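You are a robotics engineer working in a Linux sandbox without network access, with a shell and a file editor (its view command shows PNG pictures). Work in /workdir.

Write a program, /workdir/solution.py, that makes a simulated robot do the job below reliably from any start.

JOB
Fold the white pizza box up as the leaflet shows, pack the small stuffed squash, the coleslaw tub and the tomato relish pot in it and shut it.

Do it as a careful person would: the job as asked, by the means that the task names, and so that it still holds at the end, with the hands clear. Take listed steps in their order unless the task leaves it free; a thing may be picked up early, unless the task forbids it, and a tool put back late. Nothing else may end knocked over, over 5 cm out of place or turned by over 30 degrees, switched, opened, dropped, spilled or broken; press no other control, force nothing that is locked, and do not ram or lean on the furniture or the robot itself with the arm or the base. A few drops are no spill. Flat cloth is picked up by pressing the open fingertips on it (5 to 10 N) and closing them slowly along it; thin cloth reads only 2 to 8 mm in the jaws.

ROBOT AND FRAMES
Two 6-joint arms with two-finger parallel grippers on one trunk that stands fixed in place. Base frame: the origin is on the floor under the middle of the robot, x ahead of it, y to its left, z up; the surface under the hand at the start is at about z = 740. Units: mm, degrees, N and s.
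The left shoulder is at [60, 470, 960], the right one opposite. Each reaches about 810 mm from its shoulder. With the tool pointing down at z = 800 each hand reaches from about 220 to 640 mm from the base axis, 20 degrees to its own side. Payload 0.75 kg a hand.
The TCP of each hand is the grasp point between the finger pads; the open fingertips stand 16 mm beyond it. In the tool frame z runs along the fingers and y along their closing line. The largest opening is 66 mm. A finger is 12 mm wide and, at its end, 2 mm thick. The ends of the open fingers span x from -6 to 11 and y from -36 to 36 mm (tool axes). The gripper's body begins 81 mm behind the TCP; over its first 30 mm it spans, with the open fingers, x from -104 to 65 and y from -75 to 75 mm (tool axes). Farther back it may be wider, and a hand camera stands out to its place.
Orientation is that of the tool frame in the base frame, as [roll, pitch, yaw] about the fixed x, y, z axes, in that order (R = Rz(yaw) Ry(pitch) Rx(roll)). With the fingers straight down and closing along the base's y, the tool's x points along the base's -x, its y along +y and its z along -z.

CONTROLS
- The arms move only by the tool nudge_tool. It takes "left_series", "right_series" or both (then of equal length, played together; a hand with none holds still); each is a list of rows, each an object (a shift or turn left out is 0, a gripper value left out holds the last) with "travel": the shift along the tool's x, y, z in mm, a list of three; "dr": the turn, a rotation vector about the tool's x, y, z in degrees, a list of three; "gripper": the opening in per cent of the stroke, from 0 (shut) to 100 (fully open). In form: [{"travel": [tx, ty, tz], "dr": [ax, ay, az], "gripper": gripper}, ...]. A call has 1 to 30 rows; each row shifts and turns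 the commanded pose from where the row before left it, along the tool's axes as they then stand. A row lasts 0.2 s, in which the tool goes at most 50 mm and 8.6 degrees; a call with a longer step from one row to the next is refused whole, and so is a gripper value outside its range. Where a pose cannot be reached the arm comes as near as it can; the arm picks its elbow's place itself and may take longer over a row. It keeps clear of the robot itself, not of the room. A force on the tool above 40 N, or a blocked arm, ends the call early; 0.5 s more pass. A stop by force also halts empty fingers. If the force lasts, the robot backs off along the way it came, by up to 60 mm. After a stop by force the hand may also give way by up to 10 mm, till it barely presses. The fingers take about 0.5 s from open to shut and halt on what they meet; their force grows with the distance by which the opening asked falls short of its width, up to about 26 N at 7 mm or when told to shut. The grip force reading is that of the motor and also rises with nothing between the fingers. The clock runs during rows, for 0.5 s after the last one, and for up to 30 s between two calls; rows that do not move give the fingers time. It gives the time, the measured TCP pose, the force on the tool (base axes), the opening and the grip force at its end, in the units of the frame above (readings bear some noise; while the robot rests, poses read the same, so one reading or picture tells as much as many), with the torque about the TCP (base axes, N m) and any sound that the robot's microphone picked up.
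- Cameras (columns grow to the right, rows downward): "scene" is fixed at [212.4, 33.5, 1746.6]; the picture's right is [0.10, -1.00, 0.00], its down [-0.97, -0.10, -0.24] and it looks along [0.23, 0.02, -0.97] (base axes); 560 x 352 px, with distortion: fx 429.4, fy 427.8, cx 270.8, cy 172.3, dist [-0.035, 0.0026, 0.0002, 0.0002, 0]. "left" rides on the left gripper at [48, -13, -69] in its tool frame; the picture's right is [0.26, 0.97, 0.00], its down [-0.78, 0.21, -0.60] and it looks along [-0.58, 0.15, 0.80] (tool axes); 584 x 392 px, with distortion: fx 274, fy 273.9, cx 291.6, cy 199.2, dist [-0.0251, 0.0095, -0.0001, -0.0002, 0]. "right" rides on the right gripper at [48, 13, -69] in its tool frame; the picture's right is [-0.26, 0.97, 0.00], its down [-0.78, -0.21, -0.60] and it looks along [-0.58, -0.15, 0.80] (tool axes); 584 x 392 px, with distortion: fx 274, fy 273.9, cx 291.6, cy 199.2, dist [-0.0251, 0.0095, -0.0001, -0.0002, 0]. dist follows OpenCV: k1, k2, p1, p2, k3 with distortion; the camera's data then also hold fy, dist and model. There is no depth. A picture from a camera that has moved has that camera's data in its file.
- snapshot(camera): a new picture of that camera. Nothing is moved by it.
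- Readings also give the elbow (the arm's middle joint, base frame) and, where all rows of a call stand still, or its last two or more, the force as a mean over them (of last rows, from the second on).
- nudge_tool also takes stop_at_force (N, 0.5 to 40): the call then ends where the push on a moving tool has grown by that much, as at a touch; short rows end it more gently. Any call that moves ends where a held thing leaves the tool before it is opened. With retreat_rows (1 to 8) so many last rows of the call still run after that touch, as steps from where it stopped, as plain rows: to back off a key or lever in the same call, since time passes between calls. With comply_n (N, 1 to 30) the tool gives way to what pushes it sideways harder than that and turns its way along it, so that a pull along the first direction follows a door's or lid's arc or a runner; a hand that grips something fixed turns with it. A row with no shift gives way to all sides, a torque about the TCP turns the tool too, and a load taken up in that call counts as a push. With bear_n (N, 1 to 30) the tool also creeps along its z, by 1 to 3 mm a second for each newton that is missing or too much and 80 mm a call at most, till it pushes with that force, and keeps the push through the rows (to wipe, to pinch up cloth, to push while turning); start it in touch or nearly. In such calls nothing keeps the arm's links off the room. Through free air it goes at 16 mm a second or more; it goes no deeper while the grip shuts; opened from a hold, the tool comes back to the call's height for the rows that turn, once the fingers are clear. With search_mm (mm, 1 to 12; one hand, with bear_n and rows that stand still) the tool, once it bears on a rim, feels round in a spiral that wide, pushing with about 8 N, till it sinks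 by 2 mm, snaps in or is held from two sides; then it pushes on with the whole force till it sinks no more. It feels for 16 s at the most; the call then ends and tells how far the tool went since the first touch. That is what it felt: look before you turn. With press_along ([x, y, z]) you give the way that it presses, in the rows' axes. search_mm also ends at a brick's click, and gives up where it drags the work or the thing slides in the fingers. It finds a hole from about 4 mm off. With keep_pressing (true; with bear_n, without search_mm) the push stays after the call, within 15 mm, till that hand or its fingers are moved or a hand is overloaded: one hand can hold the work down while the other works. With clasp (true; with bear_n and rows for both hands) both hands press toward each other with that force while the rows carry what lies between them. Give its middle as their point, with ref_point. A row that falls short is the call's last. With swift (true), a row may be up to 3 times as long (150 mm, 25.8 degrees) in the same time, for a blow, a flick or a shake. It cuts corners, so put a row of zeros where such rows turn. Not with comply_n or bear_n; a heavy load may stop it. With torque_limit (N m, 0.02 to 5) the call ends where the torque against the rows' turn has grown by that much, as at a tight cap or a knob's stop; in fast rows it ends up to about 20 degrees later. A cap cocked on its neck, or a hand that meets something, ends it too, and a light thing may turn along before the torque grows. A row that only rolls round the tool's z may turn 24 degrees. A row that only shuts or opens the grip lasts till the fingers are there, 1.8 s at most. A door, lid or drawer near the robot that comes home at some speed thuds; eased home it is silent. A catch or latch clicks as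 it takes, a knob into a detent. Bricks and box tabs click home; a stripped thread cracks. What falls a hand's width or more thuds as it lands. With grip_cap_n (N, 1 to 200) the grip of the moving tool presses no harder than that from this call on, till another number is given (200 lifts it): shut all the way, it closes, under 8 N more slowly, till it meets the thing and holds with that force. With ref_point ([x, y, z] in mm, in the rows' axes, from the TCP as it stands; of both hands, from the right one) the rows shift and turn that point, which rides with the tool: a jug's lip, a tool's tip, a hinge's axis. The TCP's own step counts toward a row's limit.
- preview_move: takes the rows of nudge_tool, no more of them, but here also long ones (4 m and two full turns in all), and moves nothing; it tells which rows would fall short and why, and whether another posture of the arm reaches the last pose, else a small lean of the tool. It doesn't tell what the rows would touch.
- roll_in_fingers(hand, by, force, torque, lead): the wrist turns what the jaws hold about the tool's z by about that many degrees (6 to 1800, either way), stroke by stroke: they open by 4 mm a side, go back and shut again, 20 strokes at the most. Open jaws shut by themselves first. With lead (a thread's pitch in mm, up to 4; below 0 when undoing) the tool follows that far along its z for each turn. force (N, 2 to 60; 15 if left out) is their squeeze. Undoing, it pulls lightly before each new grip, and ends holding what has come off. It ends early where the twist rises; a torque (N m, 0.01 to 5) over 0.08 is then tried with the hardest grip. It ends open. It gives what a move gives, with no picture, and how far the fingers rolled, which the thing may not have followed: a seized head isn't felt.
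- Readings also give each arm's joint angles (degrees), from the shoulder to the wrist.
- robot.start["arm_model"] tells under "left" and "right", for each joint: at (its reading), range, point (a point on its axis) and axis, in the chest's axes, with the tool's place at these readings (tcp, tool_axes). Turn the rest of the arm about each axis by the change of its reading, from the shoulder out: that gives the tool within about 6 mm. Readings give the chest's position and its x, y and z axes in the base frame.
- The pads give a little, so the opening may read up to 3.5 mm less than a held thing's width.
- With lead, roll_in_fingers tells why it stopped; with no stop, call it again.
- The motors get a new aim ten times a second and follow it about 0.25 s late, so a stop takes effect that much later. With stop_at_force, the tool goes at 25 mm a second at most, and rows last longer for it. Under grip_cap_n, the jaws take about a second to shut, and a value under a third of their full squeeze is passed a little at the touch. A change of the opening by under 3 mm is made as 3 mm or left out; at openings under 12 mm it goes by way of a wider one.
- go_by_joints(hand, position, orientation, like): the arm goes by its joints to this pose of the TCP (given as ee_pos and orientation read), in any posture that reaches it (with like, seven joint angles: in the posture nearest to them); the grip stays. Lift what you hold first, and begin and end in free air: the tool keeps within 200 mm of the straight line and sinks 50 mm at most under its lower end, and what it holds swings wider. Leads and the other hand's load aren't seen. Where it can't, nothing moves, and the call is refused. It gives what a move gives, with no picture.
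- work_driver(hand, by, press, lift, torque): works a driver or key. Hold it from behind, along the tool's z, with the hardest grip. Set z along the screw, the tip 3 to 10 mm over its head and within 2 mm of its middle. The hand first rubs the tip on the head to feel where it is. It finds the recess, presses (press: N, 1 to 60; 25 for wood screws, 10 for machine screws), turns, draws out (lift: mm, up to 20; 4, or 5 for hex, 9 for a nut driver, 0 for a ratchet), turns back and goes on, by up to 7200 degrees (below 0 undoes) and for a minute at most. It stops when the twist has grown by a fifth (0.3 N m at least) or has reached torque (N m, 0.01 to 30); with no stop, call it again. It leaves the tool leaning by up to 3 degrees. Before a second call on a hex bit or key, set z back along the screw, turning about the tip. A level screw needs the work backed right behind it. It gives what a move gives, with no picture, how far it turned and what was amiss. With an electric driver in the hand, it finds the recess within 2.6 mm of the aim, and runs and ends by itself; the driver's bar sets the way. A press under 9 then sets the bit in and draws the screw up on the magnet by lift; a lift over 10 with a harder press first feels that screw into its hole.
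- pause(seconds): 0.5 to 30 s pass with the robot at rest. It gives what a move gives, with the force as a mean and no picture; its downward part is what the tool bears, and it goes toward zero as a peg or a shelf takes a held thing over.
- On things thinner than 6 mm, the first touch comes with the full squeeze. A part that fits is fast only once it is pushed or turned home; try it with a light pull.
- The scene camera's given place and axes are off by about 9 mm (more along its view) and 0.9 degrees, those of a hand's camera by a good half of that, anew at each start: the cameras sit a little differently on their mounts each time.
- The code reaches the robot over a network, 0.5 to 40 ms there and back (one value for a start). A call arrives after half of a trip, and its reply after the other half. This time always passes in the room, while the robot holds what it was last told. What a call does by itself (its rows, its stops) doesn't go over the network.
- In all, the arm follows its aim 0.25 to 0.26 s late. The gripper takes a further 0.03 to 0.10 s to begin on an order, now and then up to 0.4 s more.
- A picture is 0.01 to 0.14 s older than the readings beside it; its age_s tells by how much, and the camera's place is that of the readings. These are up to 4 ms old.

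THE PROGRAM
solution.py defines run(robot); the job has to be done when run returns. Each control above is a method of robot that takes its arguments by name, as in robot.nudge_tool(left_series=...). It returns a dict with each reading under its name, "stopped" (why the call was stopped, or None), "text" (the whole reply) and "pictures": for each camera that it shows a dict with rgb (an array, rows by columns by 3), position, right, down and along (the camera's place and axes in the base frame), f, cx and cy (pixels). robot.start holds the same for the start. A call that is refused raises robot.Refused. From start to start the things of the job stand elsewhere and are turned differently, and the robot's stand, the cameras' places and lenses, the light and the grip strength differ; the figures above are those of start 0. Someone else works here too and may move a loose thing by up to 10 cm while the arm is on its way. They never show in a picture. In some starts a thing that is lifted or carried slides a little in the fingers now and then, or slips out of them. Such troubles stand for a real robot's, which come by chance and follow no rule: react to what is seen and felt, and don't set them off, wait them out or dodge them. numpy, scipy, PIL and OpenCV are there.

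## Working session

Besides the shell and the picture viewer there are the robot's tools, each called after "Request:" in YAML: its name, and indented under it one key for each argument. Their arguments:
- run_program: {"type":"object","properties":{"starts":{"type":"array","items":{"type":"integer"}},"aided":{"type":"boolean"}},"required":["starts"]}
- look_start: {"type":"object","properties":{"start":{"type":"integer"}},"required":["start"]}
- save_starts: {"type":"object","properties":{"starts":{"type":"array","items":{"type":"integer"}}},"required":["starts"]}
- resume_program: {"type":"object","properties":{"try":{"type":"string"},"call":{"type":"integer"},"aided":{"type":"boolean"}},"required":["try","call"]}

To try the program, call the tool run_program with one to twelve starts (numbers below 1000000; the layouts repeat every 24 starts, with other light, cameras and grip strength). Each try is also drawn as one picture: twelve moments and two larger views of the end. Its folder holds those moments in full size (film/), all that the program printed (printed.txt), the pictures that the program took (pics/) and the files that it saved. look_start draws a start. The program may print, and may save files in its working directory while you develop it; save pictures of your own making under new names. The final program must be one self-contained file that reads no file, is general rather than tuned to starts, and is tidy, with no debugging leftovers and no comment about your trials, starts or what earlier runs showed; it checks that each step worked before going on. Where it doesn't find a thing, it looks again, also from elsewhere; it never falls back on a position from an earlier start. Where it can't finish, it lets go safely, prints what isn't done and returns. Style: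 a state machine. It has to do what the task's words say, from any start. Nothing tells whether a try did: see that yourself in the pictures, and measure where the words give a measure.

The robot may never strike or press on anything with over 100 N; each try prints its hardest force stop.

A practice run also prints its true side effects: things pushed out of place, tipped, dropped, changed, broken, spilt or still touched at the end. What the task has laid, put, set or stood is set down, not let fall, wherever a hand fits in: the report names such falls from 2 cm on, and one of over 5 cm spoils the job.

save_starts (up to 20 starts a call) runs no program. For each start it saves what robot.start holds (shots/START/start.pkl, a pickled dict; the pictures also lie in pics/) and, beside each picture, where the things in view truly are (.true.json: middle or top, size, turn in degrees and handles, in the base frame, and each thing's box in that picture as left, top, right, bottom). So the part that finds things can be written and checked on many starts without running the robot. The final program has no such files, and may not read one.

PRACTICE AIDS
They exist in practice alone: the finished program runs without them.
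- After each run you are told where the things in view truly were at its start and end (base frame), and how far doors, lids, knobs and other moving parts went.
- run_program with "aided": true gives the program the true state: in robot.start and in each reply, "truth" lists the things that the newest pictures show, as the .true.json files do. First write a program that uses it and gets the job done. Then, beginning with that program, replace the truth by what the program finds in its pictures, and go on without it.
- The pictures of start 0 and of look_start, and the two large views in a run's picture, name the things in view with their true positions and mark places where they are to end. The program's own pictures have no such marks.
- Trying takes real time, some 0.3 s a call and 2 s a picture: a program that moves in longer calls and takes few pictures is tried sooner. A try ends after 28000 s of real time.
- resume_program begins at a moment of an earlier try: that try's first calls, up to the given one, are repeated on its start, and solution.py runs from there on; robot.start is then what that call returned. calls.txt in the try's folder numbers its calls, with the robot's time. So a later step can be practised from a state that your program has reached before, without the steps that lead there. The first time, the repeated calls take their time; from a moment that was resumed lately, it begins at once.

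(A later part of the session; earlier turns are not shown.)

```bash
cd /workdir; ls; ls src dev; wc -l src/* dev/*.py
```

```text
dev
last.sh
mk.sh
mont.py
pics
runs
shots
solution.py
src
start0
v
dev:
dry.py
e1.py
e10.py
e11.py
e12.py
e13.py
e14.py
e15.py
e16.py
e17.py
e18.py
e19.py
e2.py
e20.py
e21.py
e22.py
e23.py
e24.py
e25.py
e26.py
e27.py
e28.py
e29.py
e3.py
e30.py
e31.py
e32.py
e33.py
e34.py
e35.py
e36.py
e37.py
e38.py
e39.py
e4.py
e40.py
e41.py
e42.py
e43.py
e44.py
e45.py
e46.py
e47.py
e5.py
e6.py
e7.py
e8.py
e9.py
fing.py
fing2.py
flat.py
flatfit.pkl
fr.py
g1.py
ik.py
kfit.py
kfit2.py
kfit3.py
kin.py
lag.py
lib0.py
lib1.py
lib2.py
lib4.py
lib5.py
p3.py
p4.py
p5.py
p6.py
p7.py
p8.py
p9.py
q2.py
rect.py
refine.py
stiff.py
tab.py

src:
a_geom.py
b_arm.py
    89 src/a_geom.py
   248 src/b_arm.py
    18 dev/dry.py
    15 dev/e1.py
    28 dev/e10.py
    27 dev/e11.py
    25 dev/e12.py
    24 dev/e13.py
    22 dev/e14.py
    17 dev/e15.py
    26 dev/e16.py
     5 dev/e17.py
    12 dev/e18.py
     3 dev/e19.py
    19 dev/e2.py
     7 dev/e20.py
     5 dev/e21.py
     6 dev/e22.py
     4 dev/e23.py
     8 dev/e24.py
     7 dev/e25.py
     8 dev/e26.py
     7 dev/e27.py
    38 dev/e28.py
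    19 dev/e29.py
    15 dev/e3.py
     9 dev/e30.py
    10 dev/e31.py
    22 dev/e32.py
    29 dev/e33.py
    29 dev/e34.py
     8 dev/e35.py
     5 dev/e36.py
     7 dev/e37.py
     6 dev/e38.py
     5 dev/e39.py
    28 dev/e4.py
     8 dev/e40.py
     3 dev/e41.py
     2 dev/e42.py
     4 dev/e43.py
     3 dev/e44.py
     3 dev/e45.py
     5 dev/e46.py
     2 dev/e47.py
    42 dev/e5.py
    28 dev/e6.py
    29 dev/e7.py
    40 dev/e8.py
    22 dev/e9.py
    28 dev/fing.py
    47 dev/fing2.py
    70 dev/flat.py
    21 dev/fr.py
    24 dev/g1.py
    30 dev/ik.py
    20 dev/kfit.py
     8 dev/kfit2.py
    20 dev/kfit3.py
    27 dev/kin.py
    21 dev/lag.py
    39 dev/lib0.py
    58 dev/lib1.py
   110 dev/lib2.py
   119 dev/lib4.py
   132 dev/lib5.py
    66 dev/p3.py
    68 dev/p4.py
    79 dev/p5.py
    42 dev/p6.py
    65 dev/p7.py
    57 dev/p8.py
   113 dev/p9.py
    14 dev/q2.py
    19 dev/rect.py
    38 dev/refine.py
    11 dev/stiff.py
    16 dev/tab.py
  2413 total
```

```bash
cd /workdir; cat src/a_geom.py; cat src/b_arm.py; cat dev/g1.py
```

```text
"""Fold the pizza box, pack the food into it and shut it.

The box is followed with a hinged model that is fitted to the edges in the pictures.
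The right hand folds, the left hand packs, and both tuck the lid's wings in.
Lengths are in mm, angles in degrees and forces in N.
"""
import itertools
from typing import NamedTuple

import cv2
import numpy as np
from scipy.optimize import least_squares
from scipy.spatial.transform import Rotation

X, Y, Z = np.eye(3)
NOWHERE = np.zeros(3)
TABLE = 740.0


class Setback(Exception):
    """A step could not be carried out; it may be tried again."""


# ---------------------------------------------------------------- geometry

def sind(a):
    return np.sin(np.radians(a))


def cosd(a):
    return np.cos(np.radians(a))


def atand(y, x):
    return np.degrees(np.arctan2(y, x))


def vec(*values):
    return np.array(values, float)


def norm(v):
    return np.linalg.norm(v, axis=-1)


def unit(v):
    return np.asarray(v, float) / norm(v)[..., None]


def wrap(a):
    return (a + 180) % 360 - 180


def turn(rotvec):
    return Rotation.from_rotvec(np.array(rotvec, float), degrees=True).as_matrix()


def rotvec(matrix):
    return Rotation.from_matrix(matrix).as_rotvec(degrees=True)


def about(axis, angle):
    """Rotation about the x, y or z axis (0, 1, 2) by an angle or an array of angles."""
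    c, s = cosd(angle), sind(angle)
    i, j = (axis + 1) % 3, (axis + 2) % 3
    matrix = np.zeros(np.shape(c) + (3, 3))
    matrix[..., axis, axis] = 1
    matrix[..., i, i] = matrix[..., j, j] = c
    matrix[..., j, i], matrix[..., i, j] = s, -s
    return matrix


def squared_up(matrix):
    u, _, v = np.linalg.svd(matrix)
    return u @ v


def frame(along, closing):
    """Tool orientation with the fingers along one direction, closing along the other."""
    z = unit(along)
    y = unit(np.asarray(closing, float) - z * (z @ closing))
    return np.column_stack([np.cross(y, z), y, z])


def lean(heading, tilt):
    """Tool orientation with the camera facing a heading and the fingers tilted toward it."""
    ahead = vec(cosd(heading), sind(heading), 0)
    return frame(ahead * sind(tilt) - Z * cosd(tilt), np.cross(Z, ahead))


# ---------------------------------------------------------------- arms

OPEN = 66.0
UPPER_ARM, FOREARM, HAND_LENGTH, ELBOW_OFFSET = 305.94, 300.0, 200.0, 11.31
SHOULDER = {1: vec(60, -470, 960), -1: vec(60, 470, 960)}
JOINT_LOW = vec(-174, -103, 25, -174, 8, -174)
JOINT_HIGH = vec(174, 69, 176, 174, 125, 174)
BACKLASH = vec(.14, .66, .4, .1, .2, .15)
COMPLIANCE = vec(.8, .17, .3, .6, .25, 1.5)  # degrees per N m


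def fingertip(finger, width):
    """End of a finger (+1 or -1 along the tool's y, 0 midway) in the tool frame."""
    return vec(4.6, finger * width / 2, 14.6)


class Way(NamedTuple):
    """A waypoint: where a fingertip is to be, and how the hand stands and pushes there."""
    point: np.ndarray
    axes: np.ndarray
    width: float = OPEN
    finger: int = 0
    push: np.ndarray = NOWHERE
    grip: float = None  # the opening to ask for, where it is less than the width held

    def tcp(self):
        return self.point - self.axes @ fingertip(self.finger, self.width)

    def shifted(self, by):
        return self._replace(point=self.point + by)

    def placed(self, origin, axes):
        return self._replace(point=origin + axes @ self.point, axes=axes @ self.axes,
                             push=axes @ self.push)


def forward(side, q):
    waist = about(2, side * q[0])
    elbow = SHOULDER[side] + UPPER_ARM * (waist @ about(1, q[1] + ELBOW_OFFSET))[:, 2]
    forearm = waist @ about(1, q[1] + q[2])
    axes = forearm @ about(2, side * q[3]) @ about(1, q[4]) @ about(2, side * q[5])
    return elbow + FOREARM * forearm[:, 2] + HAND_LENGTH * axes[:, 2], axes


def inverse(side, tcp, axes):
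    """Joint angles for a pose or an array of poses; out of reach, the elbow comes out straight."""
    wrist = tcp - HAND_LENGTH * axes[..., 2] - SHOULDER[side]
    waist = atand(wrist[..., 1], wrist[..., 0])
    c = np.clip((norm(wrist) ** 2 - UPPER_ARM ** 2 - FOREARM ** 2) / (2 * UPPER_ARM * FOREARM), -1, 1)
    bend = np.degrees(np.arccos(c))
    upper = atand(norm(wrist[..., :2]), wrist[..., 2]) - atand(FOREARM * sind(bend), UPPER_ARM + FOREARM * c)
    m = np.swapaxes(about(2, waist) @ about(1, upper + bend), -1, -2) @ axes
    return np.stack([side * waist, upper - ELBOW_OFFSET, bend + ELBOW_OFFSET,
                     side * atand(m[..., 1, 2], m[..., 0, 2]),
                     np.degrees(np.arccos(np.clip(m[..., 2, 2], -1, 1))),
                     side * atand(m[..., 2, 1], -m[..., 2, 0])], -1)


def sag(side, q, push):
    """How far the joints must be driven on for the fingertips to push with this force."""
    tcp = forward(side, q)[0]
    levers = np.array([forward(side, q + step)[0] - tcp for step in np.eye(6) * .01])
    return COMPLIANCE * (levers @ push) / 1000 / np.radians(.01)


class Aim(NamedTuple):
    """What a hand has been told, in the frame of its readings."""
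    tcp: np.ndarray
    axes: np.ndarray
    joints: np.ndarray
    sent: tuple
    width: float
    grip: float
    play: np.ndarray = np.zeros(6)
    sag: np.ndarray = np.zeros(6)
    push: np.ndarray = NOWHERE


class Hand:
    """One arm: its readings, its calibration and the rows that take it along waypoints."""

    def __init__(self, name, reading):
        self.name = name
        self.side = 1 if name == "right" else -1
        self.shift, self.twist = NOWHERE, np.eye(3)
        self.read(reading)
        self.restart()

    def read(self, reading):
        self.read_tcp = vec(*reading[self.name + "_ee_pos"])
        self.read_axes = Rotation.from_euler("xyz", reading[self.name + "_orientation"], degrees=True).as_matrix()
        self.opening = reading[self.name + "_opening"]
        self.force = vec(*reading[self.name + "_contact_force"])
        self.joints = inverse(self.side, self.read_tcp, self.read_axes)

    def restart(self):
        """After a stop the robot takes the measured pose as its command."""
        pose = self.read_tcp, self.read_axes
        self.aim = Aim(*pose, self.joints, pose, self.opening, self.opening)
        self.bias, self.bias_gain = np.zeros(6), np.ones(6)

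    def pose(self):
        return self.read_tcp + self.shift, self.twist @ self.read_axes

    def tip(self, finger=0):
        tcp, axes = self.pose()
        return tcp + axes @ fingertip(finger, self.opening)

    def here(self):
        """The present aim as a waypoint."""
        axes = self.twist @ self.aim.axes
        return Way(self.aim.tcp + self.shift + axes @ fingertip(0, self.aim.width), axes, self.aim.width,
                   grip=self.aim.grip if self.aim.grip < self.aim.width - 3 else None)

    def solve(self, tcp, axes):
        return inverse(self.side, tcp - self.shift, self.twist.T @ axes)

    def learn_bias(self):
        """At rest in free air, what the joints fall short by is added to later commands."""
        if norm(self.force) < 9:
            taken_up = np.abs(self.aim.play) > .95 * BACKLASH
            self.bias = self.bias + taken_up * self.bias_gain * (self.aim.joints - self.joints)
            self.bias_gain = np.where(taken_up, .6, self.bias_gain)

    def rows(self, ways, step, swing):
        """Rows for the waypoints, each with the aim that holds after it."""
        aim, due, rows = self.aim, self.aim.grip, []
        for way in ways:
            way = way._replace(point=way.point - self.shift, axes=self.twist.T @ way.axes)
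            start, spin = aim, rotvec(aim.axes.T @ way.axes)
            point = aim.tcp + aim.axes @ fingertip(way.finger, aim.width)
            loaded = np.any(way.push) or np.any(aim.push)
            count = max(norm(way.tcp() - aim.tcp) / step, norm(spin) / swing, norm(way.push - aim.push) / 7,
                        abs(way.width - aim.width) / (11 if loaded else OPEN), 1)
            count = int(np.ceil(count - 1e-6))
            for u in np.arange(1, count + 1) / count:
                target = Way(point + u * (way.point - point), start.axes @ turn(spin * u),
                             start.width + u * (way.width - start.width), way.finger,
                             (1 - u) * start.push + u * way.push)
                row, aim = self._row(aim, target)
                aim = self._with_grip(row, aim, due if way.grip is None else way.grip, 3)
                due = target.width if way.grip is None else way.grip
                rows.append((row, aim))
        row = {"travel": [0, 0, 0]}
        aim = self._with_grip(row, aim, due, 2)
        return rows + [(row, aim)] * ("gripper" in row)

    def _row(self, aim, way):
        """One row, with the joints' play and sag under the push added to the command."""
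        q = inverse(self.side, way.tcp(), way.axes)
        beyond = np.maximum(JOINT_LOW - q, q - JOINT_HIGH)
        if np.any((beyond > 0) & (beyond > np.maximum(JOINT_LOW - aim.joints, aim.joints - JOINT_HIGH) + .2)):
            raise Setback(f"the {self.name} arm does not reach there")
        give = sag(self.side, q, way.push) if np.any(way.push) else np.zeros(6)
        play = np.clip(aim.play + 1.5 * (q - aim.joints), -BACKLASH, BACKLASH)
        play = np.clip(play + 1.5 * (give - aim.sag), -BACKLASH, BACKLASH)
        tcp, axes = forward(self.side, q + give + play + self.bias)
        sent_tcp, sent_axes = aim.sent
        travel, spin = sent_axes.T @ (tcp - sent_tcp), rotvec(sent_axes.T @ axes)
        excess = max(1, norm(spin) / 8.5, norm(travel) / 49)
        travel, spin = travel / excess, spin / excess
        sent = sent_tcp + sent_axes @ travel, sent_axes @ turn(spin)
        return ({"travel": travel.tolist(), "dr": spin.tolist()},
                Aim(way.tcp(), way.axes, q, sent, way.width, aim.grip, play, give, way.push))

    @staticmethod
    def _with_grip(row, aim, opening, least):
        opening = OPEN if opening > OPEN - 3.5 else max(opening, 0)
        if abs(opening - aim.grip) < least:
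            return aim
        row["gripper"] = float(100 * opening / OPEN)
        return aim._replace(grip=opening)


class Body:
    """Both hands and the robot's calls."""

    def __init__(self, robot):
        self.robot = robot
        self.left, self.right = Hand("left", robot.start), Hand("right", robot.start)
        self.hands = self.left, self.right
        self.heard = ""

    def _take(self, reply):
        for hand in self.hands:
            hand.read(reply)
        self.heard += "".join(line for line in reply["text"].splitlines() if line.startswith("heard"))

    def wait(self, seconds):
        self._take(self.robot.pause(seconds=seconds))

    def go(self, paths, step=35, swing=6, free=False, **options):
        """Take each hand along its waypoints; tells whether the move ran to its end."""
        series = {hand: hand.rows(ways, step, swing) for hand, ways in paths.items()}
        length = max(map(len, series.values()))
        for rows in series.values():
            rows += [({"travel": [0, 0, 0]}, rows[-1][1])] * (length - len(rows))
        for first in range(0, length, 30):
            parts = {hand: rows[first:first + 30] for hand, rows in series.items()}
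            reply = self.robot.nudge_tool(**{hand.name + "_series": [row for row, _ in rows]
                                             for hand, rows in parts.items()}, **options)
            self._take(reply)
            for hand, rows in parts.items():
                hand.aim = rows[-1][1]
            fell_short = "out of reach" in reply["text"]
            if reply["stopped"] or fell_short:
                for hand in parts:
                    hand.restart()
                if fell_short:
                    raise Setback("a move fell short")
                return False
        if free:
            for hand in series:
                hand.learn_bias()
        return True

    def move(self, hand, ways, **options):
        return self.go({hand: ways}, **options)

    def glide(self, hand, ways, **options):
        """A move through free air, which nothing should stop."""
        if not self.move(hand, ways, **{"free": True, "swing": 8, **options}):
            raise Setback(f"the {hand.name} hand met something")

    def route(self, hand, way, height):
        """Waypoints up to a height above the table, over by the joints, and down to the waypoint."""
        start = hand.here()
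        ends = [w.shifted(Z * max(0, TABLE + height - w.point[2])) for w in (start, way)]
        first, last = (hand.solve(w.tcp(), w.axes) for w in ends)
        ways = []
        for u in np.linspace(0, 1, int(np.abs(last - first).max() / 20) + 2):
            q = np.clip(first + u * (last - first), JOINT_LOW + 1, JOINT_HIGH - 1)
            tcp, axes = forward(hand.side, q)
            axes = hand.twist @ axes
            point = tcp + hand.shift + axes @ fingertip(0, 0)
            point[2] = max(point[2], min(ends[0].point[2], ends[1].point[2]) - 5)
            ways.append(start._replace(point=point, axes=axes))
        return ways + [way]

    def travel(self, hand, way, height=80):
        self.glide(hand, self.route(hand, way, height), step=45)

    def park(self, *hands, height=80):
        """Draw hands back to their own shoulders, out of the scene camera's view of the table."""
        self.go({hand: self.route(hand, Way(vec(330, -540 * hand.side, 990), lean(0, 0)), height)
                 for hand in hands}, step=45, swing=8, free=True)

import pickle
def run(robot):
    b=Body(robot); out=[]; R,L=b.right,b.left
    def snap(c,tag):
        r=robot.snapshot(camera=c); h=R if c=='right' else L
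        out.append(dict(cam=c,tag=tag,pic=r['pictures'][c],tcp=h.read_tcp,axes=h.read_axes,op=h.opening,e=h.read_tcp-h.aim.tcp,truth=r.get('truth')))
    T={t['name']:t for t in robot.start['truth']}; t=T['white pizza box']; C=vec(*t['centre'][:2],740); yaw=t['yaw']-180; B=about(2,yaw)
    b.park(R,L); snap('scene','park')
    def look(h,P,hd,tilt,tag,roll=0,w=66):
        ax=lean(hd,tilt); ax=turn(vec(cosd(hd),sind(hd),0)*roll)@ax
        try: b.travel(h,Way(P,ax,w)); snap(h.name,tag)
        except Setback as e: print(tag,e)
    for i,(p,hd,tilt,roll,w) in enumerate([((0,-170,170),90,-10,0,66),((-70,-100,170),10,-10,0,66),((40,-130,150),140,0,0,66),((-40,-90,150),-45,0,0,66),((-110,-20,70),90,0,0,66),((110,-20,70),90,0,0,66),((0,-20,90),90,0,-35,30),((0,100,70),0,0,0,66),((0,90,90),0,0,35,66)]):
        look(R,C+B@p,yaw+hd,tilt,'r%d'%i,roll,w)
    b.park(R)
    d=(C+B@[0,60,0]-SHOULDER[-1])*[1,1,0]; hd=atand(d[1],d[0]); S=SHOULDER[-1]*[1,1,0]+Z*740
    for i,(r,z,a,dh,tilt) in enumerate([(90,150,0,0,10),(60,130,-12,35,15),(60,130,12,-30,15)]):
        look(L,S+about(2,a)@unit(d)*min(norm(d)-r,570)+Z*z,hd+dh,tilt,'l%d'%i)
    for n in('small stuffed squash','coleslaw tub','tomato relish pot'):
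        if n not in T: continue
        P=vec(*T[n]['centre'][:2],815); d=(P-SHOULDER[-1])[:2]; hd=atand(d[1],d[0]); tilt=np.clip((norm(d)-540)/3,5,35)
        if 'squash' in n: hd=(T[n]['yaw']+180)%180-90
        look(L,P,hd,tilt,n)
    pickle.dump(out,open('data.pkl','wb'))
```

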